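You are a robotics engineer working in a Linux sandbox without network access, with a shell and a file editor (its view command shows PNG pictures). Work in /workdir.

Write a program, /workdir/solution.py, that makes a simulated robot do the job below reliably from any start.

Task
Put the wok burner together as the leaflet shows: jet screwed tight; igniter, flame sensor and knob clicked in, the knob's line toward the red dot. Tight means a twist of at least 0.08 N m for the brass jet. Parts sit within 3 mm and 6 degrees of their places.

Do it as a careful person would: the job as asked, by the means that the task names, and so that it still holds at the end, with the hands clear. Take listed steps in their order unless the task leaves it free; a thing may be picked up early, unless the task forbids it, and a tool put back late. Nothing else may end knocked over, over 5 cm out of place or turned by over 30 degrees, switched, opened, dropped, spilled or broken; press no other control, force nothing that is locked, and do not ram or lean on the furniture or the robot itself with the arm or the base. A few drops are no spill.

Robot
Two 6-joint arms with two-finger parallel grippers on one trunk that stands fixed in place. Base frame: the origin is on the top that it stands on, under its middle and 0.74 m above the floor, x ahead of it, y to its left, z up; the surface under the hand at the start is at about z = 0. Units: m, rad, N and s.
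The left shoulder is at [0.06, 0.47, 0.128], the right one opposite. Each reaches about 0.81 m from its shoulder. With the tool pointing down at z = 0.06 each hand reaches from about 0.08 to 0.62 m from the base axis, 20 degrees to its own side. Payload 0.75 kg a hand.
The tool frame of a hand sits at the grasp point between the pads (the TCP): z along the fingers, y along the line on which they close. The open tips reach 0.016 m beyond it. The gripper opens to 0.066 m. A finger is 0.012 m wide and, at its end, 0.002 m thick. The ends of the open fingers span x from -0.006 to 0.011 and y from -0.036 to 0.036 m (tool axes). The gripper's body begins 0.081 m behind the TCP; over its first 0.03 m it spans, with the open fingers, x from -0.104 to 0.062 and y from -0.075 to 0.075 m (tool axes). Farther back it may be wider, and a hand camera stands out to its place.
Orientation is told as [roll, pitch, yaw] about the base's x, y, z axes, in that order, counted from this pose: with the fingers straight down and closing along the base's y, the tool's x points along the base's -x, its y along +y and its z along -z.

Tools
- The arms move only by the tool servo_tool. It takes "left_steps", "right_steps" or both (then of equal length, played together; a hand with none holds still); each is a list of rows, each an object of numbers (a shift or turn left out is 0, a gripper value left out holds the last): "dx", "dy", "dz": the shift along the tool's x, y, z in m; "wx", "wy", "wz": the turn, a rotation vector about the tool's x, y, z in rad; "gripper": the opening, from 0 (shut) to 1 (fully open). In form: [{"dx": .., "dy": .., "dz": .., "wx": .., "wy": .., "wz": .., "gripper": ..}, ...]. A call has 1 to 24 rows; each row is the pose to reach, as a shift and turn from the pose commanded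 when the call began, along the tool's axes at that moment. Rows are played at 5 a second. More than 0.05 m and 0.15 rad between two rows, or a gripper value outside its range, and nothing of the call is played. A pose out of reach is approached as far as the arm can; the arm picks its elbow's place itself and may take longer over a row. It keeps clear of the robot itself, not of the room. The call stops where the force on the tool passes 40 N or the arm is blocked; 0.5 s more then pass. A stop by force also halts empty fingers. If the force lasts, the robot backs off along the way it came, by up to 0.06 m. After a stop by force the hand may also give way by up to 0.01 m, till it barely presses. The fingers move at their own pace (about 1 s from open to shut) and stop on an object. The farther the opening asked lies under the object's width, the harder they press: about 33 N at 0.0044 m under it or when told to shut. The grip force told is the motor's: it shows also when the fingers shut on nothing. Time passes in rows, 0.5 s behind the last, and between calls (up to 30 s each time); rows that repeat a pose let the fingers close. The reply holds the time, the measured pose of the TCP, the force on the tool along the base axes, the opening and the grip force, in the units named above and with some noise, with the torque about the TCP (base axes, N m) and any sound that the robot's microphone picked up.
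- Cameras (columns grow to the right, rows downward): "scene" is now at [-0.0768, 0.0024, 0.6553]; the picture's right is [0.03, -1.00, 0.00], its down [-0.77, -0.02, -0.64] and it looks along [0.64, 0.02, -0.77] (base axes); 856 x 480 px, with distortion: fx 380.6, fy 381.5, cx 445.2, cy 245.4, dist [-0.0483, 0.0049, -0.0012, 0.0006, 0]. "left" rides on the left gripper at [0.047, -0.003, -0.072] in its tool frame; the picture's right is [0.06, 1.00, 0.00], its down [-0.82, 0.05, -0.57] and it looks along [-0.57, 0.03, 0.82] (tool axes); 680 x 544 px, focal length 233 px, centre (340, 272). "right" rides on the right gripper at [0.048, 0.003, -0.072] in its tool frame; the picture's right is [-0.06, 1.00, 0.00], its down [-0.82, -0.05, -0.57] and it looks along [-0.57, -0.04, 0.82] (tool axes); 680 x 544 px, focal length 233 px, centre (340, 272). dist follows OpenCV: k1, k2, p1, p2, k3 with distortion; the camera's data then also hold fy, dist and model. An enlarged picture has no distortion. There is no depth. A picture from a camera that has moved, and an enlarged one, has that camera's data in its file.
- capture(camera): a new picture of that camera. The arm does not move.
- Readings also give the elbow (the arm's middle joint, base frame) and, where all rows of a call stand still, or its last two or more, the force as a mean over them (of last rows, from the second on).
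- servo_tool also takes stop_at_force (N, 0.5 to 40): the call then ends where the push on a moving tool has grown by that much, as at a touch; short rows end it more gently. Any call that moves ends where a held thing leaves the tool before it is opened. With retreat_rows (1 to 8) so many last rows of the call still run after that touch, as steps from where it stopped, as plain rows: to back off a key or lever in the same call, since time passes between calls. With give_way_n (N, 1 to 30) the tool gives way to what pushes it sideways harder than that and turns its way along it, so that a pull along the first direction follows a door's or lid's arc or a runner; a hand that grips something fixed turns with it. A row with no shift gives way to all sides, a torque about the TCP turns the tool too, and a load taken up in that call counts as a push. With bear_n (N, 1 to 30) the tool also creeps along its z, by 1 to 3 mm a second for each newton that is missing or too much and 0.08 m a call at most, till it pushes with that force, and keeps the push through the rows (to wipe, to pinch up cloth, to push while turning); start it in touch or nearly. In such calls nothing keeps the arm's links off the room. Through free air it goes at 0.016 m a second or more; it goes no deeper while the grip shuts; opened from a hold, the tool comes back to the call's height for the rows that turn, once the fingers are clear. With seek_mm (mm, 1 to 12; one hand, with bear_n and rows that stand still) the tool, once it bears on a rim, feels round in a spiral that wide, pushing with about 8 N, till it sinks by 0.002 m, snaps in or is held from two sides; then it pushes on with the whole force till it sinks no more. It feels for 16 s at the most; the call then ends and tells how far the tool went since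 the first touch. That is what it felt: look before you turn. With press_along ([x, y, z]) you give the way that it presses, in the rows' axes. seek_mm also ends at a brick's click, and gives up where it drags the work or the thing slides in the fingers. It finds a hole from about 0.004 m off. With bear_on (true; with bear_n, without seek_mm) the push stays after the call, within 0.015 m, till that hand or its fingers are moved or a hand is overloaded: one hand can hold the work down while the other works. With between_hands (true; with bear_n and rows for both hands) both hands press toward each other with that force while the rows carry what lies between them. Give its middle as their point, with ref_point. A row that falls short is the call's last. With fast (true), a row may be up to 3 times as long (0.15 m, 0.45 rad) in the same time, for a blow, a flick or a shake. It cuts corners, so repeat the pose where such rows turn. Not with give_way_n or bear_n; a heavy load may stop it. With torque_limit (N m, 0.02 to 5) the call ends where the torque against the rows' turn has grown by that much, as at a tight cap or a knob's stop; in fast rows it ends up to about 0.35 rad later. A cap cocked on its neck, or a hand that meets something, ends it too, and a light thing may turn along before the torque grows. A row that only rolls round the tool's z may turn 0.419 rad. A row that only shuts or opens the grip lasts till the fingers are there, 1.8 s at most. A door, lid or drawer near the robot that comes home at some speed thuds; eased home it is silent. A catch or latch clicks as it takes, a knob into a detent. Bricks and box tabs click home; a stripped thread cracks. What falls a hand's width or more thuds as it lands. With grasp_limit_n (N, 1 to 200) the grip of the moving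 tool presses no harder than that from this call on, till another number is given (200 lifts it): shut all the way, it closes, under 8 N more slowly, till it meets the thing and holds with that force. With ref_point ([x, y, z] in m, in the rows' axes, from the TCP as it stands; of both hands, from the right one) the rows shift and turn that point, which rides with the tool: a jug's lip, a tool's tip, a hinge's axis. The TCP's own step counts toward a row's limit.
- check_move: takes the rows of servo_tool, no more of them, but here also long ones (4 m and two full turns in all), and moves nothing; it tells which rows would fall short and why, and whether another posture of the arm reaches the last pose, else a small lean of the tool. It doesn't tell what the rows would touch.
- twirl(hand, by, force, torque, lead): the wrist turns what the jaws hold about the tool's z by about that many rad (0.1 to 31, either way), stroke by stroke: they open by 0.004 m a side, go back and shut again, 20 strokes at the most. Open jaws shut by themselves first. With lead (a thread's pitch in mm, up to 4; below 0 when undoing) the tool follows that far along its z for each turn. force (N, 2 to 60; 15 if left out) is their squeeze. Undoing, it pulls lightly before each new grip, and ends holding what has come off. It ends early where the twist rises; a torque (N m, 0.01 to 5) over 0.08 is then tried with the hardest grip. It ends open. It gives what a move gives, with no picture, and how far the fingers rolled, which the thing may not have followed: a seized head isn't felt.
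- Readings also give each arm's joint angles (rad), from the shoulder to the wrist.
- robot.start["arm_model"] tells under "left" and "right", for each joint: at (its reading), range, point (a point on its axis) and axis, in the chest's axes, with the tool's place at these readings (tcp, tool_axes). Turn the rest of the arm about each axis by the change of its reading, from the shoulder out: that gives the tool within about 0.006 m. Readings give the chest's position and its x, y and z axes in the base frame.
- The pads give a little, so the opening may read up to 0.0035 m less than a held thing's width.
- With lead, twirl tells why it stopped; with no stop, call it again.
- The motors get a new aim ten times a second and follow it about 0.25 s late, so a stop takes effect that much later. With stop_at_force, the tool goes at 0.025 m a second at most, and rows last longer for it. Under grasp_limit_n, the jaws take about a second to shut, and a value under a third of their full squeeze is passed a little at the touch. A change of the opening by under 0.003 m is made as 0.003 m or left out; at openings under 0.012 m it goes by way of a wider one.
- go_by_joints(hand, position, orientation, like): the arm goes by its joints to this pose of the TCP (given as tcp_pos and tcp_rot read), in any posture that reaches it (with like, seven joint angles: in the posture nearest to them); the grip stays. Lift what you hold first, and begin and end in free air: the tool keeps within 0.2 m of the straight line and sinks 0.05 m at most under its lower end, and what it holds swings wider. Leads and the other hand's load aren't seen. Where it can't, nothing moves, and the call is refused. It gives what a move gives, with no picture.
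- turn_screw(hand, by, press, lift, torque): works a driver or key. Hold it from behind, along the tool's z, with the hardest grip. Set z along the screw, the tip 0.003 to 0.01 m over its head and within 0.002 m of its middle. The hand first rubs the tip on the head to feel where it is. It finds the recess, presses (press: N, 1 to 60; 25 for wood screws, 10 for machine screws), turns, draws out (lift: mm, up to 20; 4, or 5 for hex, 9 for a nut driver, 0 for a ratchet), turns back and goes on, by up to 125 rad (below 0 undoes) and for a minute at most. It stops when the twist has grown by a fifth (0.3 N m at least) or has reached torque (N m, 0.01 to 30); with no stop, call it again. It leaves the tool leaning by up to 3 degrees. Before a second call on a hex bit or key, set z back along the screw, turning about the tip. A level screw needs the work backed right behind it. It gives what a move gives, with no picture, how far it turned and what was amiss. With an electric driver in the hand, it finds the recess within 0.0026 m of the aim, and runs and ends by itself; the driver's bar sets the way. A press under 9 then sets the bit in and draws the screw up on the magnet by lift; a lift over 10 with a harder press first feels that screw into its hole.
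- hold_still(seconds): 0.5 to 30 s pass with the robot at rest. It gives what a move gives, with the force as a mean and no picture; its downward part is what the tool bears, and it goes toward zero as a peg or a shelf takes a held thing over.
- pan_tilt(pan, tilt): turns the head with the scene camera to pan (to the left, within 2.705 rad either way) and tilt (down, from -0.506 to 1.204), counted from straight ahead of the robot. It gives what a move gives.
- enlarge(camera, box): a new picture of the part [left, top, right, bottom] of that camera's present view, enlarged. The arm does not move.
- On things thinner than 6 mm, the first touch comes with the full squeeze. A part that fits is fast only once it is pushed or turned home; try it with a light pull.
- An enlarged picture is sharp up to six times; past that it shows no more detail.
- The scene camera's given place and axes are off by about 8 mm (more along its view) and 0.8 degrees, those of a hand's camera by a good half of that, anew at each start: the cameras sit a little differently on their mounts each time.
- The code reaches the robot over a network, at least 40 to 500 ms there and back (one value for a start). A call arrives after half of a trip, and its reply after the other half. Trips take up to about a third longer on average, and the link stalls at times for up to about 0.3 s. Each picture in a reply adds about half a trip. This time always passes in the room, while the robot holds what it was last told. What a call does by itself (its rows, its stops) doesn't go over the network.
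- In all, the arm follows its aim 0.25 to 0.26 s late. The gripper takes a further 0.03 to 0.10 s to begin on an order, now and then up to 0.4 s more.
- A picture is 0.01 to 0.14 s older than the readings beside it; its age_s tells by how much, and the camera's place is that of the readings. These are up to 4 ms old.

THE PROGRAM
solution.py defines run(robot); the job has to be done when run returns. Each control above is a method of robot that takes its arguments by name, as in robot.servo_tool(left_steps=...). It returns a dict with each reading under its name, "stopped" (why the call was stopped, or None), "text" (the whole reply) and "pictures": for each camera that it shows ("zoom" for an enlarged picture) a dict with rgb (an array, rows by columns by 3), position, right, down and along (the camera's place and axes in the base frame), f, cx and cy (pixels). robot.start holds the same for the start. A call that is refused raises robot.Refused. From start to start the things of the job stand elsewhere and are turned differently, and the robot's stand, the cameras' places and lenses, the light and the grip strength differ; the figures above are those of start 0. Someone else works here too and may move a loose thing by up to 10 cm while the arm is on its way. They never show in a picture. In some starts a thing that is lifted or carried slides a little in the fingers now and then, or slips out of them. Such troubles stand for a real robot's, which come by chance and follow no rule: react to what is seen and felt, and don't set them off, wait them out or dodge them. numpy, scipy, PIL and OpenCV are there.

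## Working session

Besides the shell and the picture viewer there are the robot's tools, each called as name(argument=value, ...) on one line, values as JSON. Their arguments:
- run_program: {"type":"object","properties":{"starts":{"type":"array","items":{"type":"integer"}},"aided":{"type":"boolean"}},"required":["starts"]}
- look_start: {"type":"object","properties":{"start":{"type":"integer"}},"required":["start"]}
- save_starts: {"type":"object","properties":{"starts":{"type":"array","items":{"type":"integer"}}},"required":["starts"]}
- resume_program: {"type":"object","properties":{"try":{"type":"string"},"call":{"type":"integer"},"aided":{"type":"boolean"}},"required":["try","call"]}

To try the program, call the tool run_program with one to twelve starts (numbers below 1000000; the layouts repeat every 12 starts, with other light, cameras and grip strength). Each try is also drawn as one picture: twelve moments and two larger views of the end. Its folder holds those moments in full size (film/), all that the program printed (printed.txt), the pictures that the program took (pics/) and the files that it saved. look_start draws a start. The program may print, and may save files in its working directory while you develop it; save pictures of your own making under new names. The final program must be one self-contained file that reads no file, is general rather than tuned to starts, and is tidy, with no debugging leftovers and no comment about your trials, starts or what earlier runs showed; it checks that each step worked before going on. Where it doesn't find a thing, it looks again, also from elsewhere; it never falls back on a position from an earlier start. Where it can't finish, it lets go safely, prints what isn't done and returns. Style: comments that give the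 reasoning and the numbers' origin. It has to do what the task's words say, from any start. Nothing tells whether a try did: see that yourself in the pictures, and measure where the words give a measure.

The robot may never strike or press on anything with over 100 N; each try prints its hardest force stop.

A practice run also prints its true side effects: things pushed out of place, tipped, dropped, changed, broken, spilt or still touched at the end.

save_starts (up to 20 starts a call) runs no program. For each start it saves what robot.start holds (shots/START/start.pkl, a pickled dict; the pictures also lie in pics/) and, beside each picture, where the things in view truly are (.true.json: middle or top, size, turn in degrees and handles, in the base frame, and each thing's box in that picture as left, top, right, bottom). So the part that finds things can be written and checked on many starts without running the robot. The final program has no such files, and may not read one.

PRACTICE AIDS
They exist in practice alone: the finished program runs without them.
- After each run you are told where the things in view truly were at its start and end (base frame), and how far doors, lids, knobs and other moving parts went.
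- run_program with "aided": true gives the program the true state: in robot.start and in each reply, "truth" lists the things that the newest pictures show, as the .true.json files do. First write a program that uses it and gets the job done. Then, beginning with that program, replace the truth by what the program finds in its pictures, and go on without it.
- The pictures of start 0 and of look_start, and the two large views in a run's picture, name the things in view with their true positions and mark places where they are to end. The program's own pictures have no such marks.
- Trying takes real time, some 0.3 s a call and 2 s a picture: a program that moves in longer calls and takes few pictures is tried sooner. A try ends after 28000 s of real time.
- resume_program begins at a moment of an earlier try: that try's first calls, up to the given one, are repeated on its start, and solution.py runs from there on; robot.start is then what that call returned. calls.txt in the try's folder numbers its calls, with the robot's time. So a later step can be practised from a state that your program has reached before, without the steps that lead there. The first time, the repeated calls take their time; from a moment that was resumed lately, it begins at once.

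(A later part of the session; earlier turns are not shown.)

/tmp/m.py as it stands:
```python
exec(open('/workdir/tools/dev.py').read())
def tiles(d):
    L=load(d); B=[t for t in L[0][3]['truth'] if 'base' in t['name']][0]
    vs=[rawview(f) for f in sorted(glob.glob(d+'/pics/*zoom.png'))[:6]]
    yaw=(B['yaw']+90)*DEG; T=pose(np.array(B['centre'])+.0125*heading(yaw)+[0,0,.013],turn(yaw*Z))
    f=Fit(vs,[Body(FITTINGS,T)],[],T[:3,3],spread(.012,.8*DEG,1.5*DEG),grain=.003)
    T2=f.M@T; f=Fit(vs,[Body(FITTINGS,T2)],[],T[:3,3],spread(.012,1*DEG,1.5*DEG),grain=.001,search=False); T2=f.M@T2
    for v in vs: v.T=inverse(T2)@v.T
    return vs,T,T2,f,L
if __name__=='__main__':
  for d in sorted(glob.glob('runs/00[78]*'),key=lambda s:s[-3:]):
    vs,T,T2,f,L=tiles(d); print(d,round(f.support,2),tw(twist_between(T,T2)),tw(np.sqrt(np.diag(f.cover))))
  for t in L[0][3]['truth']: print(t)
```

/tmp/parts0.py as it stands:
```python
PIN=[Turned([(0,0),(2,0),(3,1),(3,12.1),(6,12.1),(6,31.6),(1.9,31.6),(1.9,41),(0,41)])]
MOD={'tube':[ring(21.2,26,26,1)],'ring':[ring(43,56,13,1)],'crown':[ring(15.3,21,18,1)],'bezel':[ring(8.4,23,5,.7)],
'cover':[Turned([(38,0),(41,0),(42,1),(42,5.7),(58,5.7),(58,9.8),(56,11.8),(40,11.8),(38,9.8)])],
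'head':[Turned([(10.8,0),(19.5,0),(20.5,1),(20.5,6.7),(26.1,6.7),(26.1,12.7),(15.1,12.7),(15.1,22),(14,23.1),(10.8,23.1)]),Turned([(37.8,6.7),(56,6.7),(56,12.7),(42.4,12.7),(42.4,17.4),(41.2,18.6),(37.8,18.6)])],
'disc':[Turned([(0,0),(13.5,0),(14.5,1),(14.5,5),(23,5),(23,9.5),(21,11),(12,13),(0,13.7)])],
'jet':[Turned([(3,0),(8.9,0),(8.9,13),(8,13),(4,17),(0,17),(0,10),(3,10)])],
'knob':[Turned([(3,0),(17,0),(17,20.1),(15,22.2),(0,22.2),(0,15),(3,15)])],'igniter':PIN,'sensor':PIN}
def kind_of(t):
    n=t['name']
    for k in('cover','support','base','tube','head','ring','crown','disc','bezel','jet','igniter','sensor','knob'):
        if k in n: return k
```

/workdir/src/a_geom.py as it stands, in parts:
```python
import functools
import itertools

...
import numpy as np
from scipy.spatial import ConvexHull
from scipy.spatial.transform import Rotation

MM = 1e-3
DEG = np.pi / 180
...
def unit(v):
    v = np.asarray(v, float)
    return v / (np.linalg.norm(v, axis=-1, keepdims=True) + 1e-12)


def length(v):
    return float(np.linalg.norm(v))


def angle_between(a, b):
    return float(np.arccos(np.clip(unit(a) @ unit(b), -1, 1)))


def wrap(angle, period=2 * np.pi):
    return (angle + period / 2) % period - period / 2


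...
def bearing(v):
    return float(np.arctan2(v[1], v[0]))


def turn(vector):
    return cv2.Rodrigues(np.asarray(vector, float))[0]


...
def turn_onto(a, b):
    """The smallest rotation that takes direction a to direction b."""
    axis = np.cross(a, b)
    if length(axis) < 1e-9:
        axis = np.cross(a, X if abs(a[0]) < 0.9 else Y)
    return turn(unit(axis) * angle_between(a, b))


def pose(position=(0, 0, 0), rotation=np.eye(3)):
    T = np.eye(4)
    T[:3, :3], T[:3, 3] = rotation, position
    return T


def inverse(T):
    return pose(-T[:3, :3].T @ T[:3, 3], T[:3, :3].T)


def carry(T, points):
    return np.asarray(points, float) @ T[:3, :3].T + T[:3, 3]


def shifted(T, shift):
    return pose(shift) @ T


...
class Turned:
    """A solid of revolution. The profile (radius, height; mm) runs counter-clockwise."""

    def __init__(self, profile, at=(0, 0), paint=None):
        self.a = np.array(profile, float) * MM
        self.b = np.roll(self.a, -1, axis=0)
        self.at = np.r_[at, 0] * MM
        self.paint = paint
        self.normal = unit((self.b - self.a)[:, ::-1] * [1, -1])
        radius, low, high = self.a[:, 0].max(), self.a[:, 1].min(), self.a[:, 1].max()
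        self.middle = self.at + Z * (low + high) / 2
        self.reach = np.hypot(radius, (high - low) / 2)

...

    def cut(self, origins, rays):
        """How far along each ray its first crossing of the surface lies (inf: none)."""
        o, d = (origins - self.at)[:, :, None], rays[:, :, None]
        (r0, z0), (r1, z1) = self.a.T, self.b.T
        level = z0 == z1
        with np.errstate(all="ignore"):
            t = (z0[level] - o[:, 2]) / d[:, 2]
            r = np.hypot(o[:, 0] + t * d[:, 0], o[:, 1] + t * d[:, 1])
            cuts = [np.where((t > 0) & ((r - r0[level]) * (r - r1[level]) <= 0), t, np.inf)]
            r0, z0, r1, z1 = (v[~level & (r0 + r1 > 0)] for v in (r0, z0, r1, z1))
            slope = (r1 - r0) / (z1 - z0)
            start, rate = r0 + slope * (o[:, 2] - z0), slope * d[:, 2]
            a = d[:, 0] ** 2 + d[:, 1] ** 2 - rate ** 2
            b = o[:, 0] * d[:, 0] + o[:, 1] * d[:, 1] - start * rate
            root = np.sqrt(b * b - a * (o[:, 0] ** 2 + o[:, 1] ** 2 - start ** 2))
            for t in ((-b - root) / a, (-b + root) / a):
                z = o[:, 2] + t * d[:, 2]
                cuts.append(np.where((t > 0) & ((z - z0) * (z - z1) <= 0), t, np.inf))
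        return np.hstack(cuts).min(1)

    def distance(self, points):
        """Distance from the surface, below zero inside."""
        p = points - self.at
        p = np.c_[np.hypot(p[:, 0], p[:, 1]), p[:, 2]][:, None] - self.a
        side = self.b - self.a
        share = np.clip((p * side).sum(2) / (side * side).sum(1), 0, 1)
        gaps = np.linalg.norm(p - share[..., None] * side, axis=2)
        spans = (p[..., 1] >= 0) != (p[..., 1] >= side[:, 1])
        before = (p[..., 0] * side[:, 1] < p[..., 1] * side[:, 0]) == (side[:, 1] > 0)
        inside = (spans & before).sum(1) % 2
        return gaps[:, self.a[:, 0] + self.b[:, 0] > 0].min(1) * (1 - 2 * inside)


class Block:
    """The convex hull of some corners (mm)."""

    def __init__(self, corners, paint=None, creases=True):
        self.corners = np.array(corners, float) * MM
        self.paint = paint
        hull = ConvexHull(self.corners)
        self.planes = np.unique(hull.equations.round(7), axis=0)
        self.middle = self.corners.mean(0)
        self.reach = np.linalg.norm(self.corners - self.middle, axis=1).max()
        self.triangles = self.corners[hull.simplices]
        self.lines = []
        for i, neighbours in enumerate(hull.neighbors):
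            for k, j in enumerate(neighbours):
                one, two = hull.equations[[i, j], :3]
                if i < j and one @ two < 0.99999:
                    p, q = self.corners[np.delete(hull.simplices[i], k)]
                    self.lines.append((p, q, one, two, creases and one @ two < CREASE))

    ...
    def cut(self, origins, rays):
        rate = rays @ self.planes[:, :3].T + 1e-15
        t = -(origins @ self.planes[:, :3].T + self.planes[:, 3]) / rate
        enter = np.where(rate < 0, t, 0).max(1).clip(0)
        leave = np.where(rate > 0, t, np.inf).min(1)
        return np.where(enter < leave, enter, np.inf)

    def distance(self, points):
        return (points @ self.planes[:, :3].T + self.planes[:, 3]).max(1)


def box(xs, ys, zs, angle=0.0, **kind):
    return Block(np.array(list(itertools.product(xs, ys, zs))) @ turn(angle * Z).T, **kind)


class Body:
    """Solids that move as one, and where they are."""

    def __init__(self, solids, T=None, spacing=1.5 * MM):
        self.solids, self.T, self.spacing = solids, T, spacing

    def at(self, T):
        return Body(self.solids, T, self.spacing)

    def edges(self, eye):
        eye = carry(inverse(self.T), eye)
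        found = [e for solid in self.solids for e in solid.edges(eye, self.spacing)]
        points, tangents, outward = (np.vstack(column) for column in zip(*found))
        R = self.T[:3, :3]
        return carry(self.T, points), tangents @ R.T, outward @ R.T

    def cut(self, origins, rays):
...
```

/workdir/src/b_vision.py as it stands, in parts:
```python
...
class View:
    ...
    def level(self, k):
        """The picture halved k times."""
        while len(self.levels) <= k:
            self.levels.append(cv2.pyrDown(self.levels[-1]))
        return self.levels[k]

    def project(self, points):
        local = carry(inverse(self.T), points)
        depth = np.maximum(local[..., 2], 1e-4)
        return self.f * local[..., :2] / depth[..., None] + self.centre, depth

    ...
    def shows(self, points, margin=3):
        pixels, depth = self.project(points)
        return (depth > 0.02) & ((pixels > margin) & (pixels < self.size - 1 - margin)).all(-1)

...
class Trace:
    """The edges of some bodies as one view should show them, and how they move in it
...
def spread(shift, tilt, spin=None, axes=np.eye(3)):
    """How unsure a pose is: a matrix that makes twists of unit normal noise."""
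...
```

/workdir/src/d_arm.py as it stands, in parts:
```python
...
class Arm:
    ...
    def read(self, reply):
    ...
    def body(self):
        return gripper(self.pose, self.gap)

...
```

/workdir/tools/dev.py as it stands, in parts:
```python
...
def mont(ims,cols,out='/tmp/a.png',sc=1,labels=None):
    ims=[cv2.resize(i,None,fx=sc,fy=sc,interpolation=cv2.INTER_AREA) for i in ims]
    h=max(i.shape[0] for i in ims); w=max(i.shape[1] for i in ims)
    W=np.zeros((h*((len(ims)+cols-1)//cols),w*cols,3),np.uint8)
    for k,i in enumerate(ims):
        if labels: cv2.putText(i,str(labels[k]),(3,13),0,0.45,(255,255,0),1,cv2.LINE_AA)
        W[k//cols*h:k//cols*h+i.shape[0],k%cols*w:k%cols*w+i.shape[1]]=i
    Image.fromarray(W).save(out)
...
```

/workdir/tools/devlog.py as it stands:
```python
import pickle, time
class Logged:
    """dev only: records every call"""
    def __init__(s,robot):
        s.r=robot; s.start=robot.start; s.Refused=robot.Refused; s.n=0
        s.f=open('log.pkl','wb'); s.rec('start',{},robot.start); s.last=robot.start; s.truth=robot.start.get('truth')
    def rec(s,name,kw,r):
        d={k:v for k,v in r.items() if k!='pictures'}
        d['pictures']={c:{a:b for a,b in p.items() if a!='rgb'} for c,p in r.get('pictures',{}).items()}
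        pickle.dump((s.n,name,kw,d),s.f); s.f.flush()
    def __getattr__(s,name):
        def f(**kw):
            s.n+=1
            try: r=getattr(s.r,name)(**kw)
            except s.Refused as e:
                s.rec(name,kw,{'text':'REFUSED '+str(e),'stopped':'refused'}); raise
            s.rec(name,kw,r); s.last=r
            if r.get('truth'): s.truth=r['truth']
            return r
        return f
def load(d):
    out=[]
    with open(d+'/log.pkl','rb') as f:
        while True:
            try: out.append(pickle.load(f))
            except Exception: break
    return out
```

View /tmp/a.png

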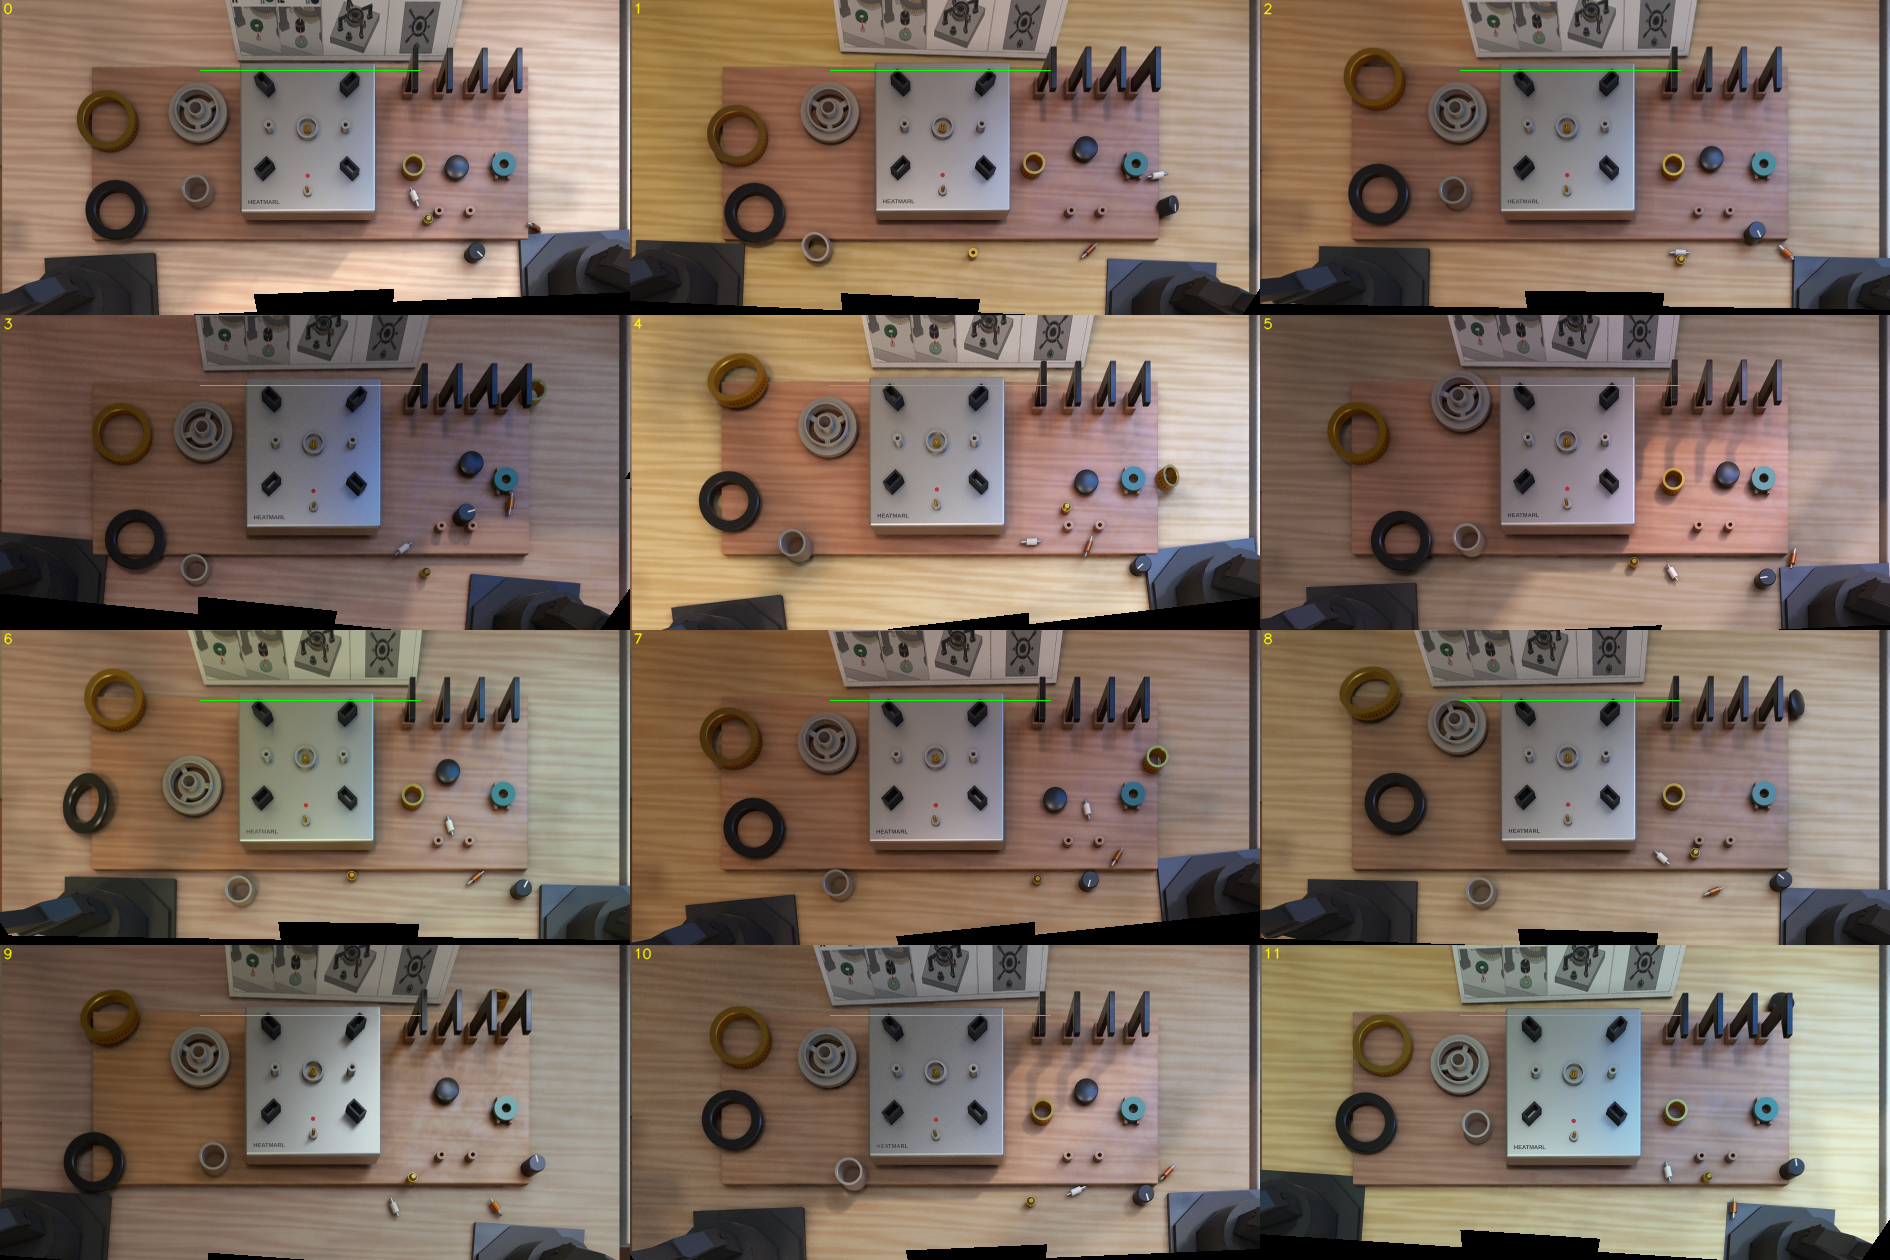

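```bash
cd /workdir && python - <<'E'
s=open('src/a_geom.py').read()
s=s.replace('''        return gaps[:, self.a[:, 0] + self.b[:, 0] > 0].min(1) * (1 - 2 * inside)
''','''        return gaps[:, self.a[:, 0] + self.b[:, 0] > 0].min(1) * (1 - 2 * inside)

    def surface(self, spacing):
        circles = []
        for a, b in zip(self.a, self.b):
            for r, z in np.linspace(a, b, int(length(b - a) / spacing) + 1, False):
                angles = np.linspace(0, 2 * np.pi, int(2 * np.pi * r / spacing) + 4, False)
                if r > 0:
                    circles.append(np.c_[r * np.cos(angles), r * np.sin(angles), z + 0 * angles])
        return np.vstack(circles) + self.at
''')
s=s.replace('''        return (points @ self.planes[:, :3].T + self.planes[:, 3]).max(1)
''','''        return (points @ self.planes[:, :3].T + self.planes[:, 3]).max(1)

    def surface(self, spacing):
        points = [self.corners]
        points += [np.linspace(p, q, int(length(q - p) / spacing) + 2) for p, q, *_ in self.lines]
        for triangle in self.triangles:
            n = int(np.ptp(triangle, axis=0).max() / spacing) + 1
            shares = [(i, j, n - i - j) for i in range(n + 1) for j in range(n + 1 - i)]
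            points.append(np.array(shares) @ triangle / n)
        points = np.vstack(points)
        first = np.unique((points / spacing).round(), axis=0, return_index=True)[1]
        return points[np.union1d(first, np.arange(len(self.corners)))]
''')
s=s.replace('''    def __init__(self, profile, at=(0, 0), paint=None):''','''    def __init__(self, profile, at=(0, 0)):''').replace("        self.paint = paint\n","").replace("corners, paint=None, creases","corners, creases")
s=s.replace('''        self.solids, self.T, self.spacing = solids, T, spacing

    def at(self, T):
        return Body(self.solids, T, self.spacing)
''','''        self.solids, self.T, self.spacing = solids, T, spacing
        self.middles = np.array([solid.middle for solid in solids])
        self.reaches = np.array([solid.reach for solid in solids])

    def at(self, T):
        twin = copy.copy(self)
        twin.T = T
        return twin

    def surface(self, spacing):
        return np.vstack([solid.surface(spacing) for solid in self.solids])
''')
a=s.index('    def cut(self, origins, rays):\n        """For unit rays')
s=s[:a]+'''    def cut(self, origins, rays):
        """For unit rays: the distance to the first surface."""
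        origins, rays = carry(inverse(self.T), origins) + 0 * rays, rays @ self.T[:3, :3]
        along = (self.middles @ rays.T - (origins * rays).sum(1)).clip(0)
        passes = cdist(self.middles, origins, "sqeuclidean") - along ** 2
        near = passes <= 1.01 * self.reaches[:, None] ** 2
        first = np.full(len(rays), np.inf)
        for k in np.flatnonzero(near.any(1)):
            some = near[k]
            first[some] = np.minimum(first[some], self.solids[k].cut(origins[some], rays[some]))
        return first

    def distance(self, points, limit):
        """Distance of each point from the body, as far as it is under the limit."""
        points = carry(inverse(self.T), points)
        near = cdist(self.middles, points) < self.reaches[:, None] + limit
        least = np.full(len(points), limit)
        for k in np.flatnonzero(near.any(1)):
            some = near[k]
            least[some] = np.minimum(least[some], self.solids[k].distance(points[some]))
        return least


def first_cut(bodies, origins, rays):
    return np.min([body.cut(origins, rays) for body in bodies], axis=0)


def distances(bodies, points, limit=0.05):
    return np.min([body.distance(points, limit) for body in bodies], axis=0)
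'''
s=s.replace("import functools\n","import copy\nimport functools\n").replace("from scipy.spatial.transform","from scipy.spatial.distance import cdist\nfrom scipy.spatial.transform")
open('src/a_geom.py','w').write(s)
E
cat > src/c_shapes.py <<'E'


# ----------------------------------------------------------------------------- the kit
# Sizes in this section are in mm and were measured on the kit. The burner's frame has its
# origin on the steel top under the jet, x away from the knob and z up.

def ring(inner, outer, height, lead):
    """A ring whose bore is chamfered at both ends."""
    return Turned([(outer, 0), (outer, height), (inner + lead, height), (inner, height - lead),
                   (inner, lead), (inner + lead, 0)])


def peg(radius, low, high, at=(0, 0)):
    return Turned([(0, low), (radius, low), (radius, high), (0, high)], at)


def slot(y, zs, angle=0.0):
    """The four walls that take the post of a pan support."""
    walls = ((12.4, 16.1), (-9, 9)), ((-15.6, 15.6), (5.3, 9))
    return [box(SLOT_R + side * np.array(xs), y + side * np.array(ys), zs, angle, creases=False)
            for xs, ys in walls for side in (1, -1)]


def place(x, y, z, angle=0.0):
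    return pose(rotation=turn(angle * Z)) @ pose(np.array([x, y, z]) * MM)


SPINDLE_X, DOT_X, PIN_Y, SLOT_R, BOARD, TABLE = -115, -84, 69, 108, -45, -57
SLOT_ANGLES = np.array([135, 45, -45, -135]) * DEG
RACK_YS = (-190, -250, -310, -370)
SLOTS = [place(SLOT_R, 0, 0, angle) for angle in SLOT_ANGLES]
RACKS = [place(SLOT_R, y, BOARD) for y in RACK_YS]
# The red dot, the collar and stud in the middle, the spindle, two sockets and four slots.
FITTINGS = [
    peg(3.8, 0, 0.1, (DOT_X, 0)),
    Turned([(15.8, 0), (20.8, 0), (20.8, 5.1), (19.3, 6.6), (15.8, 6.6)]),
    Turned([(0, 0), (7.9, 0), (7.9, 3.7), (2.9, 3.7), (2.9, 11), (1.9, 12), (0, 12)]),
    Turned([(0, 0), (8.1, 0), (8.1, 4.2), (7, 5.2), (2.9, 5.2), (2.9, 17.6), (1.7, 18.8),
            (0, 18.8)], (SPINDLE_X, 0)),
    *(Turned([(3, 0), (8, 0), (8, 13.7), (3.9, 13.7), (3, 12.6)], (0, y)) for y in (PIN_Y, -PIN_Y)),
    *(wall for angle in SLOT_ANGLES for wall in slot(0, (0, 17.3), angle))]
# The burner's base, the board under it and the table.
TOPS = [box((-150, 125), (-125, 125), (BOARD, 0)), box((-183, 156), (-430, 430), (TABLE, BOARD)),
        box((-600, 400), (-620, 620), (-100, TABLE))]
# On the board: the supports' racks, two holders and the bezel's rails.
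STANDS = [*(wall for y in RACK_YS for wall in slot(y, (BOARD, BOARD + 13.5))),
          *(peg(9, BOARD, BOARD + 14, (-132, y)) for y in (-250, -310)),
          *(box((-67, -17), (y - 3, y + 3), (BOARD, BOARD + 8)) for y in (-363, -387))]
# The leaflet leans behind the base; this is all the room that it may take.
LEAFLET = Block([(x, y, z) for y in (-245, 245)
                 for x, z in ((174, TABLE), (340, TABLE), (340, 270), (220, 270))])


class Part(Body):
    """A loose part. Its frame has the origin in the middle of its foot.

    seats: where it belongs, in the burner's frame. depth: how far it slides into its seat.
    holds: where fingers can take it, each (middle, width, bites): how far the tips may reach
    past that middle. marks: what shows its turn, which repeats folds times (0: it is round).
    """

    def __init__(self, name, colour, solids, seats, depth, holds, marks=(), folds=0,
                 reversible=False, fastening=None):
        super().__init__(list(solids) + list(marks))
        self.name, self.colour, self.seats, self.holds = name, colour, seats, holds
        self.depth, self.folds = depth * MM, folds
        self.reversible, self.fastening = reversible, fastening
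        self.marks = Body(marks, spacing=MM) if marks else None
        self.skin = self.surface(4 * MM)
        self.middle = (self.skin.min(0) + self.skin.max(0)) / 2
        self.radius = np.linalg.norm(self.skin - self.middle, axis=1).max()
        self.spacing = float(np.clip(self.radius / 20, 0.8 * MM, 2 * MM))
        self.outline = Body(solids, spacing=2 * self.spacing)
        self.seat = None        # the seat that it has been seen in

    @property
    def centre(self):
        return carry(self.T, self.middle)

    def about(self, centre, R):
        return pose(centre - R @ self.middle, R)


def kit():
    """The parts in the leaflet's order."""
    pin = [Turned([(0, 0), (2, 0), (3, 1), (3, 12.1), (6, 12.1), (6, 31.8), (1.9, 31.8),
                   (1.9, 41), (0, 41)])]
    pin_holds = [((0, 0, 22), 12, (3.5, 2))]
    support = [box((-11.6, 11.6), (-5, 5), (0, 65), creases=False),
               Block([(x, y, z) for y in (-5, 5) for x, z in (
                   (11.6, 65), (11.6, 77.3), (-61.2, 77.3), (-61.2, 69.4), (-32, 65))], False)]
    return [
        Part("jet", "brass",
             [Turned([(3.6, 0), (8.9, 0), (8.9, 13), (8, 13), (4, 17), (0, 17), (0, 10), (3, 10),
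                      (3, 0.6)])],
             [place(0, 0, 4)], 8, [((0, 0, 7), 17.6, (3.5, 1.5))], fastening="thread"),
        Part("igniter", "white", pin, [place(0, PIN_Y, 1.8)], 12, pin_holds, fastening="click"),
        Part("flame sensor", "copper", pin, [place(0, -PIN_Y, 1.8)], 12, pin_holds,
             fastening="click"),
        Part("mixing tube", "grey", [ring(21.1, 26, 26, 1)], [place(0, 0, 0)], 7,
             [((0, 0, 17), 52, (6,)), ((0, 23.5, 17), 5, (6,))], reversible=True),
        Part("burner head", "grey",
             [Turned([(10.8, 0), (19.5, 0), (20.5, 1), (20.5, 6.9), (26.1, 6.9), (26.1, 12.9),
                      (15.1, 12.9), (15.1, 22.2), (14, 23.4), (10.8, 23.4)]),
              Turned([(37.8, 6.9), (56, 6.9), (56, 12.9), (42.4, 12.9), (42.4, 17.6),
                      (41.2, 18.8), (37.8, 18.8)])],
             [place(0, 0, 19.1)], 7, [((0, 0, 19), 30.2, (4, 2.5))], folds=3,
             marks=[box((-37.7, -26), (-4, 4), (6.9, 12.9), k * 120 * DEG) for k in range(3)]),
        Part("flame ring", "brass", [ring(43, 56, 13, 1)], [place(0, 0, 32)], 6,
             [((0, 49.5, 10), 13, (3,))]),
        Part("cover ring", "black",
             [Turned([(38, 0), (41, 0), (42.3, 1), (42.3, 5.8), (58, 5.8), (58, 9.9), (56, 11.9),
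                      (40, 11.9), (38, 9.9)])],
             [place(0, 0, 39.2)], 6, [((0, 48, 8), 20, (5,))]),
        Part("crown", "brass", [ring(15.3, 21, 18, 1)], [place(0, 0, 32)], 10.5,
             [((0, 0, 12), 42, (5, 3)), ((0, 18.2, 15), 5.7, (3,))]),
        Part("centre disc", "black",
             [Turned([(0, 0), (13.8, 0), (14.8, 1), (14.8, 5), (23, 5), (23, 9.5), (21, 11),
                      (12, 13), (0, 13.7)])],
             [place(0, 0, 45)], 5, [((0, 0, 7.5), 46, (4.5, 3))]),
        *(Part("pan support", "black", support, SLOTS, 17.5,
               [((-12, 0, 71), 10, (8,)), ((0, 0, 48), 24, (5,))], folds=1) for _ in SLOTS),
        Part("bezel", "green", [ring(8.4, 23, 5, 0.7)], [place(SPINDLE_X, 0, 0)], 19,
             [((0, 0, 3), 46, (1.8, 0.8))], reversible=True),
        Part("knob", "black",
             [Turned([(3, 0), (17, 0), (17, 20), (15, 22), (0, 22), (0, 15), (3, 15)])],
             [place(SPINDLE_X, 0, 5.2)], 14, [((0, 0, 12), 34, (6, 3))], folds=1,
             marks=[box((3, 15), (-1.5, 1.5), (22, 22.2))], fastening="click")]


# The hand's frame has its origin midway between the fingertips and the axes of the tool.
OPEN = 0.066
# Sections of a finger: z, x from and to, y from and to (counted from the tip's inner face).
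FINGER_END = (0, -4.9, 4.9, -0.2, 1.4), (-45, -23.5, 15.5, 5.1, 16.8)
FINGER_ROOT = ((-42, -23.5, 16, 4, 18), (-62, -32, 29, 4, 28), (-75, -32, 29, 5, 29),
               (-97, -23, 21, 5, 29))
# The fingers' rail, the two cameras and the wrist, with a little to spare.
PALM = [box((-34, 26), (-76, 76), (-124, -94)), box((20, 62), (-13, 13), (-101, -76)),
        box((-108, -52), (-23, 23), (-158, -106)), box((-54, 22), (-24, 24), (-205, -120))]


@functools.lru_cache(None)
def finger_pair(sections, gap_mm):
    return [Block([(x, side * (gap_mm / 2 + y), z) for z, x0, x1, y0, y1 in sections
                   for x in (x0, x1) for y in (y0, y1)], False) for side in (1, -1)]


def fingers(gap):
    return [piece for sections in (FINGER_END, FINGER_ROOT)
            for piece in finger_pair(sections, round(gap / MM))]
E
cat > /tmp/m7.py <<'E'
__name__='x'
exec(open('/tmp/m.py').read()); exec(open('/tmp/parts0.py').read())
K={kind_of({'name':p.name}):p for p in kit()}; res={}
for d in sorted(glob.glob('runs/00[78]*'),key=lambda s:s[-3:]):
    vs,T,T2,f,L=tiles(d)
    for v in vs: v.T=T@v.T
    def col(pts):
        v=max(vs,key=lambda v:v.shows(pts).mean()); pts=pts[v.shows(pts)]; px=v.project(pts)[0].round().astype(int); return v.level(0)[px[:,1],px[:,0]]
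    steel=np.median(col(carry(T,np.random.uniform(-.1,.1,(300,3))*[1,1,0])),0)
    for t in [r for r in L if r[1]=='capture'][0][3]['truth']:
        k=kind_of(t)
        if k in K and k!='support':
            p=K[k]; c=np.array(t['centre'])
            if k in('igniter','sensor'): pts=c+np.random.normal(size=(50,3))*.001
            elif t['tilt']: continue
            else:
                P=p.about(c,np.eye(3)); g=Fit(vs,[p.at(P)],[],c,spread(.004,.5*DEG,.001),grain=.0015); b=p.at(g.M@P)
                e=vs[0].eye; r=unit(c+np.random.uniform(-1,1,(600,3))*p.radius-e); tt=b.cut(e,r); pts=(e+r*tt[:,None])[np.isfinite(tt)]
            bg=np.median(col(c+np.random.uniform(-.07,.07,(300,3))*[1,1,0]),0); m=np.median(col(pts),0)
            f=lambda x:[x.mean(),x[0]-x[1],x[1]-x[2]]
            res.setdefault(k,[]).append(np.r_[f(m-bg),f(m-steel),f(m)])
for k in res: print('%8s'%k,np.min(res[k],0),np.max(res[k],0))
E
python /tmp/m7.py
```

```text
Traceback (most recent call last):
  File "/tmp/m7.py", line 5, in <module>
    vs,T,T2,f,L=tiles(d)
                ~~~~~^^^
  File "<string>", line 6, in tiles
  File "/workdir/src/b_vision.py", line 154, in __init__
    traces = self.trace(views, bodies, blockers)
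  File "/workdir/src/b_vision.py", line 169, in trace
    traces = [Trace(view, moved, blockers, self.pivot) for view in views]
              ~~~~~^^^^^^^^^^^^^^^^^^^^^^^^^^^^^^^^^^^
  File "/workdir/src/b_vision.py", line 78, in __init__
    keep = keep[body.cut(starts, rays)[0] > np.linalg.norm(view.eye - starts, axis=1)]
                ~~~~~~~~~~~~~~~~~~~~~~^^^
IndexError: index 0 is out of bounds for axis 0 with size 0
```

```bash
cd /workdir && sed -i 's/body.cut(starts, rays)\[0\]/body.cut(starts, rays)/' src/b_vision.py && python /tmp/m7.py
```

```text
    tube [-0.26 -0.13 -0.14 -0.55  0.08  0.04  4.51  0.1   0.04] [ 0.02 -0.01  0.04 -0.15  0.24  0.12  4.84  0.19  0.21]
    head [ 0.04 -0.16 -0.16 -0.31  0.02  0.02  4.63 -0.03 -0.01] [ 0.13 -0.06 -0.09 -0.17  0.07  0.1   4.96  0.11  0.15]
    ring [-0.35 -0.05  0.3  -0.75  0.2   0.53  4.21  0.14  0.54] [-0.24  0.04  0.58 -0.61  0.28  0.75  4.45  0.3   0.8 ]
   cover [-0.72 -0.26 -0.21 -1.18 -0.02 -0.01  3.87 -0.02 -0.03] [-0.46 -0.1  -0.12 -0.93  0.08  0.06  4.15  0.07  0.05]
   crown [-0.77 -0.03  0.31 -0.76  0.09  0.35  4.14  0.09  0.33] [-0.32  0.25  0.49 -0.36  0.4   0.58  4.69  0.45  0.55]
    disc [-0.59 -0.32 -0.19 -0.59 -0.18 -0.18  4.31 -0.17 -0.23] [-0.4  -0.19 -0.12 -0.28 -0.04 -0.07  4.71  0.04 -0.06]
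   bezel [-0.24 -0.63 -0.16 -0.19 -0.54 -0.19  4.71 -0.57 -0.18] [ 0.02 -0.35 -0.05  0.22 -0.27 -0.04  5.21 -0.26 -0.03]
     jet [-0.6   0.02  0.36 -0.58  0.15  0.47  4.41  0.15  0.49] [-0.41  0.11  0.55 -0.28  0.25  0.59  4.74  0.31  0.69]
 igniter [ 0.17 -0.19 -0.12  0.25 -0.05 -0.06  5.19 -0.1  -0.07] [ 0.4  -0.07 -0.01  0.51  0.01  0.03  5.5   0.09  0.07]
  sensor [-0.61  0.13  0.08 -0.47  0.25  0.14  4.56  0.2   0.14] [0.08 0.48 0.55 0.2  0.56 0.62 5.21 0.55 0.62]
    knob [-0.77 -0.33 -0.29 -0.53 -0.2  -0.26  4.51 -0.2  -0.3 ] [-0.3  -0.08 -0.13 -0.16 -0.01 -0.07  4.9  -0.   -0.06]
```

```bash
cd /workdir && cat > src/e_find.py <<'E'


# ----------------------------------------------------------------------------- finding parts

# Brightness, red over green and green over blue (logarithms): the middle and the spread of
# each paint, wide enough for daylight, lamplight and shade.
COLOURS = {"brass": ((4.55, 0.22, 0.6), (0.45, 0.2, 0.2)),
           "copper": ((4.85, 0.42, 0.4), (0.45, 0.17, 0.25)),
           "white": ((5.35, 0, 0), (0.28, 0.12, 0.12)),
           "grey": ((4.75, 0.08, 0.08), (0.35, 0.12, 0.12)),
           "black": ((4.2, -0.05, -0.08), (0.5, 0.13, 0.16)),
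           "green": ((4.95, -0.45, -0.1), (0.45, 0.15, 0.15)),
           "red": ((4.7, 0.9, -0.1), (0.5, 0.25, 0.2))}
SURE, LIKELY = 0.6, 0.42    # shares of a part's edges: wood grain and clutter give under 0.4


def tones(logs):
    return logs @ np.array([[1 / 3, 1, 0], [1 / 3, -1, 1], [1 / 3, 0, -1]], np.float32)


def likeness(values, middle, width):
    return np.exp(-0.5 * (((values - middle) / width) ** 2).sum(-1))


def paint_match(views, part, blockers):
    """How much of the part's visible surface has the part's colour."""
    found = [0.0]
    for view in views:
        rays = unit(carry(part.T, part.middle + 0.9 * (part.skin - part.middle)) - view.eye)
        depth = part.cut(view.eye, rays)
        free = depth < first_cut(blockers, view.eye, rays)
        points = view.eye + rays[free] * depth[free, None]
        u, v = view.project(points[view.shows(points)])[0].round().astype(int).T
        found += list(likeness(tones(view.level(0)[v, u]), *COLOURS[part.colour]))
    return float(np.mean(found))


class Chart:
    """Views from one place, laid flat as a map of the table, for the search by colour."""

    CELL = 2 * MM

    def __init__(self, views, level):
        self.views, self.eye = views, views[0].eye
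        x, y = np.mgrid[0.02:0.74:self.CELL, -0.7:0.74:self.CELL]
        self.points = np.stack([x, y, level + 0 * x], axis=2).astype(np.float32)
        logs, seen = np.zeros_like(self.points), np.zeros(x.shape, bool)
        for view in views:
            u, v = (view.project(self.points)[0] / 2).astype(np.float32).transpose(2, 0, 1)
            shown = view.shows(self.points)
            logs[shown] = cv2.remap(view.level(1), u, v, cv2.INTER_LINEAR)[shown]
            seen |= shown
        # What a spot lies on is the median of the 150 mm around it, more than any part.
        nearest = ndimage.distance_transform_edt(~seen, None, False, True)
        ground = cv2.medianBlur((100 * (logs[tuple(nearest)] - 3.3)).astype(np.uint8), 75)
        self.tones = tones(logs)
        self.odd = seen * (1 - likeness(self.tones, tones(ground / 100 + 3.3), (0.25, 0.05, 0.08)))

    def spots(self, colour, inner, outer, blockers, count):
        """Rays to the likeliest patches of that colour with the shape of that ring or disc."""
        patches = self.odd * likeness(self.tones, *COLOURS[colour])
        cells = np.nonzero(patches > 0.05)
        if blockers:
            rays = unit(self.points[cells] - self.eye)
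            patches[cells] *= np.isinf(first_cut(blockers, self.eye, rays))
        half = int(outer / self.CELL) + 7
        radii = self.CELL * np.hypot(*np.mgrid[-half:half + 1, -half:half + 1])
        on, around = (radii >= inner) & (radii <= outer), radii > outer + 8 * MM
        merit = cv2.filter2D(patches, -1, on / on.sum() - 0.8 * around / around.sum())
        merit = cv2.GaussianBlur(merit, (0, 0), 1.5)
        peaks = np.nonzero((merit == ndimage.maximum_filter(merit, 9)) & (merit > 0.02))
        return unit(self.points[peaks][np.argsort(-merit[peaks])[:count]] - self.eye)


def leaning(tilts, step):
    """Rotations that tip a part by each tilt in all directions, about a step apart."""
    return [turn(way * Z) @ turn(tilt * Y) for tilt in tilts
            for way in np.linspace(0, 2 * np.pi, int(2 * np.pi * np.sin(tilt) / step) + 1, False)]


def attitudes(part, thorough):
    """How a part may lie: on a level top, or, if thorough, also leaning on something."""
    if part.name == "pan support":
        return [turn(way * Z) @ turn(side * X) for way in np.arange(0, 360, 6) * DEG
                for side in (np.pi / 2, -np.pi / 2)]
    step = min(4 * MM / part.radius, 14 * DEG)
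    if not thorough:
        return leaning(part.rests, step)
    # The board's edge lifts one side of a part by 12 mm.
    tilts = np.arange(0, np.pi, step)
    near = abs(tilts[:, None] - part.rests).min(1) < 17 * MM / part.radius
    return leaning(tilts[near], step)


def spin_marks(views, part, T, blockers):
    """Turns a part about its axis to where its spokes or its line show."""
    def merit(angle):
        marks = part.marks.at(T @ pose(rotation=turn(angle * Z)))
        traces = [Trace(view, [marks], [part.outline.at(T), *blockers], T[:3, 3]) for view in views]
        return sum(len(trace.points) * (trace.scores(np.zeros((1, 6)), MM)[0] - 0.2)
                   for trace in traces if len(trace.points))
    return T @ pose(rotation=turn(Z * max(np.arange(0, 360 / part.folds, 5) * DEG, key=merit)))


class Sighting:
    """A part fitted to some views, starting from pose T that is off by about shift and tilt."""

    def __init__(self, views, part, T, blockers, shift, tilt, spun=False):
        centre = carry(T, part.middle)
        unsure = spread(shift, tilt, tilt if part.folds and not spun else 1e-4, T[:3, :3])
        grain = float(np.clip(max(shift, tilt * part.radius) / 2, 0.7 * MM, 2 * MM))
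        model = part.outline if spun else part
        fit = Fit(views, [model.at(T)], blockers, centre, unsure, grain)
        if spun:
            T = spin_marks(views, part, fit.M @ T, blockers)
            fit = Fit(views, [part.at(T)], blockers, carry(T, part.middle),
                      spread(shift, tilt, 5 * DEG, T[:3, :3]), MM, search=False)
        self.T, self.support, self.cover = fit.M @ T, fit.support, fit.cover
        # Few edges agree by chance more easily than many.
        self.merit = fit.support * fit.count / (fit.count + 6)


def recognise(views, part, centre, rotations, blockers, reach=10 * MM):
    """The best sighting of the part near a point, in any of these rotations."""
    view = min(views, key=lambda v: abs(v.project(centre)[0] / v.size - 0.5).max())
    steps = np.arange(-reach, reach, 1.3 * MM)
    across = turn_onto(Z, unit(centre - view.eye))[:, :2]
    shifts = np.array(list(itertools.product(steps, steps))) @ across.T
    tried = []
    for R in rotations:
        T = part.about(centre, R)
        trace = Trace(view, [part.outline.at(T)], [], centre)
        if len(trace.points):
            scores = trace.scores(np.c_[shifts, 0 * shifts], 1.5 * MM, 80)
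            tried.append((scores.max(), shifted(T, shifts[scores.argmax()])))
    tried.sort(key=lambda entry: -entry[0])
    views = [v for v in views if v.shows(carry(part.about(centre, np.eye(3)), part.skin)).any()]
    sightings = [Sighting(views, part, T, blockers, 2 * MM, 3 * MM / part.radius, bool(part.marks))
                 for _, T in tried[:3]]
    return max(sightings, key=lambda sighting: sighting.merit, default=None)


class Bench:
    """What is known of the burner, of the furniture around it and of the parts."""

    def __init__(self, burner, shoulders):
        self.burner, self.parts = burner, kit()
        self.fittings, self.tops = Body(FITTINGS, burner), Body(TOPS, burner)
        self.stands, self.leaflet = Body(STANDS, burner), Body([LEAFLET], burner)
        self.feet = [Body([peg(75, -128, 40)], pose(shoulder)) for shoulder in shoulders]

    def things(self, but=None):
        """All that stands on the tops."""
        return [self.fittings, self.stands] + [
            part for part in self.parts if part is not but and part.T is not None]

    def solids(self, but=None):
        return [self.tops, *self.things(but)]

    def obstacles(self, but=None):
        return [*self.solids(but), self.leaflet, *self.feet]

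    def grounded(self, part, T, ray):
        """Slides a part along a ray till it rests on something: one picture tells the
        direction of a small thing far better than its distance. None if nothing is near."""
        steps = np.arange(-30, 30, 0.5) * MM
        points = carry(T, part.skin[::len(part.skin) // 400 + 1]) + steps[:, None, None] * ray
        room = distances([self.tops, self.fittings, self.stands]
                         + [other for other in self.parts if other.seat is not None],
                         points.reshape(-1, 3), MM).reshape(len(steps), -1).min(1)
        touching = room < -0.2 * MM
        return shifted(T, ray * steps[touching.argmax()]) if touching.argmax() else None

    def search(self, chart, part, hiders):
        """The pose of the part, if the chart's views show it anywhere."""
        blockers = self.solids(part) + hiders
        radii = np.linalg.norm(part.skin[:, :2] - part.middle[:2], axis=1)
        rays = chart.spots(part.colour, radii.min() - 4 * MM, max(radii.max(), 8 * MM),
                           [*self.things(part), self.leaflet, *self.feet, *hiders], 6)
        best, most = None, LIKELY
        for thorough, ray in sorted(itertools.product((False, True), range(len(rays))),
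                                    key=lambda trial: trial[1] + 1.5 * trial[0]):
            ray = rays[ray]
            ground = self.tops.cut(chart.eye, ray[None])[0]
            if most > SURE or np.isinf(ground):
                continue
            centre = chart.eye + ray * (ground + 9 * MM / ray[2])
            seen = recognise(chart.views, part, centre, attitudes(part, thorough), blockers,
                             16 * MM if thorough else 10 * MM)
            if seen and seen.merit > most and paint_match(
                    chart.views, part.at(seen.T), blockers) > 0.15:
                T = self.grounded(part, seen.T, unit(carry(seen.T, part.middle) - chart.eye))
                if T is not None:
                    best, most = T, seen.merit
        self.last_merit = most
        return best
E
python - <<'E'
s=open('/workdir/src/a_geom.py').read().replace("from scipy.spatial import ConvexHull","from scipy import ndimage\nfrom scipy.spatial import ConvexHull"); open('/workdir/src/a_geom.py','w').write(s)
s=open('/workdir/src/c_shapes.py').read()
s=s.replace("                 reversible=False, fastening=None):","                 rests=(0, 180), reversible=False, fastening=None):").replace("self.depth, self.folds = depth * MM, folds","self.depth, self.folds, self.rests = depth * MM, folds, np.array(rests) * DEG")
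s=s.replace('''(3.5, 1.5))], fastening="thread")''','''(3.5, 1.5))], rests=(0, 90, 180),\n             fastening="thread")''').replace('12, pin_holds, fastening="click"),','12, pin_holds, rests=[90],\n             fastening="click"),').replace('12, pin_holds,\n             fastening','12, pin_holds, rests=[90],\n             fastening')
s=s.replace("5, (6,))], reversible=True)","5, (6,))], rests=(0, 90), reversible=True)").replace("5.7, (3,))]),","5.7, (3,))], rests=(0, 90),\n             reversible=True),").replace("(1.8, 0.8))], reversible","(1.8, 0.8))], rests=[0], reversible").replace("13, (3,))]),","13, (3,))], rests=[0], reversible=True),").replace('''(22, 22.2))], fastening''','''(22, 22.2))], rests=(0, 90, 180), fastening''')
s=s.replace('''(0: it is round).
''','''(0: it is round).
    rests: the tilts at which it lies still on a level top.
''')
open('/workdir/src/c_shapes.py','w').write(s)
E
cat >> tools/dev.py <<'E'
def kind_of(n):
    for k in('cover','support','base','tube','head','ring','crown','disc','bezel','jet','igniter','sensor','knob'):
        if k in n: return k
E
cat > /tmp/f1.py <<'E'
__name__='x'
exec(open('/tmp/m.py').read()); import time
for d in sorted(glob.glob('runs/00[78]*'),key=lambda s:s[-3:]):
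    t0=time.time(); vs,T,T2,f,L=tiles(d); tr=[r for r in L if r[1]=='capture'][0][3]['truth']
    S=np.array([t['centre'] for t in tr if 'support' in t['name']]); T=pose(T[:3,3],turn(Z*(bearing(S[0]-S[3])-np.pi/2)))
    for v in vs: v.T=T@v.T
    b=Bench(T,[(.06,.47,.128),(.06,-.47,.128)]); ch=Chart(vs,T[2,3]-.037); out=''
    for p,r in zip([p for p in b.parts if 'support' in p.name],RACKS): p.T=T@r
    for p in sorted(b.parts,key=lambda p:-p.radius):
        if p.T is None:
            p.T=b.search(ch,p,[]); t=[t for t in tr if kind_of(t['name'])==kind_of(p.name)]
            if p.T is None or not t: out+=' %s MISSING'%kind_of(p.name); continue
            e=length(p.centre-t[0]['centre'])/MM; a=angle_between(p.T[:3,2],Z)/DEG-t[0]['tilt']
            out+=' %s %.2f'%(kind_of(p.name)[:3],b.last_merit)+(' [%.0fmm %.0fdeg]'%(e,a) if e>2.5 or abs(a)>3 else '')+(' y%.0f'%(wrap(bearing(p.T[:3,0])-(t[0]['yaw']+90)*DEG,2*np.pi/p.folds)/DEG) if p.folds else '')
    print(d[-3:],'%.0fs'%(time.time()-t0),out)
E
python /tmp/f1.py
```

```text
120 13s  cov 0.76 rin 0.78 hea 0.70 y-16 tub 0.74 dis 0.74 bez 0.74 cro 0.76 ign 0.52 sen 0.49 [351mm -72deg] kno 0.77 y1 jet 0.75
121 15s  cov 0.70 rin 0.77 hea 0.76 y0 tub 0.76 dis 0.63 bez 0.79 cro 0.67 [839mm 38deg] ign 0.48 sen 0.43 [307mm -49deg] kno 0.74 y2 jet 0.68
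122 12s  cov 0.74 rin 0.78 hea 0.71 y-0 tub 0.77 dis 0.70 bez 0.73 cro 0.79 igniter MISSING sen 0.51 [15mm -48deg] kno 0.48 [650mm 68deg] y-100 jet 0.70
123 12s  cov 0.62 [3mm 0deg] rin 0.76 hea 0.72 y-0 tub 0.72 dis 0.65 bez 0.74 cro 0.67 ign 0.46 [9mm -39deg] sen 0.43 [2mm 4deg] kno 0.44 [161mm 78deg] y62 jet 0.64 [3mm 2deg]
124 10s  cov 0.75 rin 0.76 hea 0.72 y0 tub 0.80 dis 0.80 bez 0.77 cro 0.80 ign 0.56 sensor MISSING kno 0.74 y0 jet 0.72
125 10s  cov 0.74 rin 0.81 hea 0.71 y0 tub 0.80 dis 0.61 [15mm 40deg] bez 0.78 cro 0.78 igniter MISSING sen 0.52 [369mm 41deg] kno 0.81 y-1 jet 0.74
126 10s  cov 0.69 rin 0.78 hea 0.71 y-0 tub 0.73 dis 0.80 bez 0.74 cro 0.75 ign 0.48 sen 0.47 [4mm -10deg] kno 0.78 y-1 jet 0.74
127 10s  cov 0.77 rin 0.78 hea 0.74 y0 tub 0.79 dis 0.83 bez 0.77 cro 0.78 ign 0.46 sen 0.59 [8mm -41deg] kno 0.77 y0 jet 0.72
128 10s  cov 0.75 rin 0.76 hea 0.71 y-1 tub 0.74 dis 0.74 bez 0.77 cro 0.80 ign 0.51 [11mm -41deg] sen 0.56 [1mm 3deg] kno 0.74 y-2 jet 0.73
129 13s  cov 0.72 rin 0.75 [15mm -0deg] hea 0.72 y0 tub 0.75 dis 0.65 bez 0.77 cro 0.69 igniter MISSING sen 0.55 [18mm -53deg] kno 0.75 y-2 jet 0.62
130 9s  cov 0.75 rin 0.77 hea 0.70 y-17 tub 0.80 dis 0.66 bez 0.76 cro 0.77 ign 0.50 sen 0.57 [282mm -67deg] kno 0.73 y1 jet 0.61 [1mm 7deg]
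131 12s  cov 0.76 rin 0.77 hea 0.61 [3mm 180deg] y-1 tub 0.72 [230mm 69deg] dis 0.73 [9mm -0deg] bez 0.81 cro 0.81 ign 0.44 [9mm -35deg] sen 0.54 kno 0.80 y-1 jet 0.70 [2mm 4deg]
```

```bash
cd /workdir && cat >> tools/dev.py <<'E'
def crop(views,c,bodies,blockers=(),r=.035,n=230,color=(0,255,0)):
    v=min(views,key=lambda v:abs(v.project(c)[0]/v.size-.5).max()); px,dep=v.project(c); s=n/(2*r*v.f/dep)
    A=np.array([[s,0,n/2-s*px[0]],[0,s,n/2-s*px[1]]]); im=cv2.warpAffine(v.rgb,A,(n,n),flags=cv2.INTER_CUBIC)
    if bodies:
        for u,w in Trace(v,bodies,blockers,c).pixels@A[:,:2].T+A[:,2]:
            if abs(u)<1e4 and abs(w)<1e4: cv2.circle(im,(int(u*8),int(w*8)),5,color,-1,cv2.LINE_AA,3)
    return im
E
cat > /tmp/f2.py <<'E'
__name__='x'
exec(open('/tmp/m.py').read()); import time
def setup(d):
    vs,T,T2,f,L=tiles(d); tr=[r for r in L if r[1]=='capture'][0][3]['truth']
    S=np.array([t['centre'] for t in tr if 'support' in t['name']]); T=pose(T[:3,3],turn(Z*(bearing(S[0]-S[3])-np.pi/2)))
    for v in vs: v.T=T@v.T
    b=Bench(T,[(.06,.47,.128),(.06,-.47,.128)])
    for p,r in zip([p for p in b.parts if 'support' in p.name],RACKS): p.T=T@r
    return vs,T,b,{kind_of(t['name']):t for t in tr}
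DS=sorted(glob.glob('runs/00[78]*'),key=lambda s:s[-3:])
E
cat > /tmp/f3.py <<'E'
exec(open('/tmp/f2.py').read())
ims=[];lab=[]
for d in DS[:8]:
    vs,T,b,tr=setup(d)
    for p in b.parts[1:3]:
        t=tr[kind_of(p.name)]; c=np.array(t['centre']); s=recognise(vs,p,c,leaning([t['tilt']*DEG],10*DEG),b.solids(p),.003)
        ims.append(crop(vs,c,[p.at(s.T)])); lab.append('%.2f %.2f %.2f'%(s.support,s.merit,paint_match(vs,p.at(s.T),b.solids(p))))
mont(ims,8,labels=lab)
E
python /tmp/f3.py
```

```text
(no output)
```

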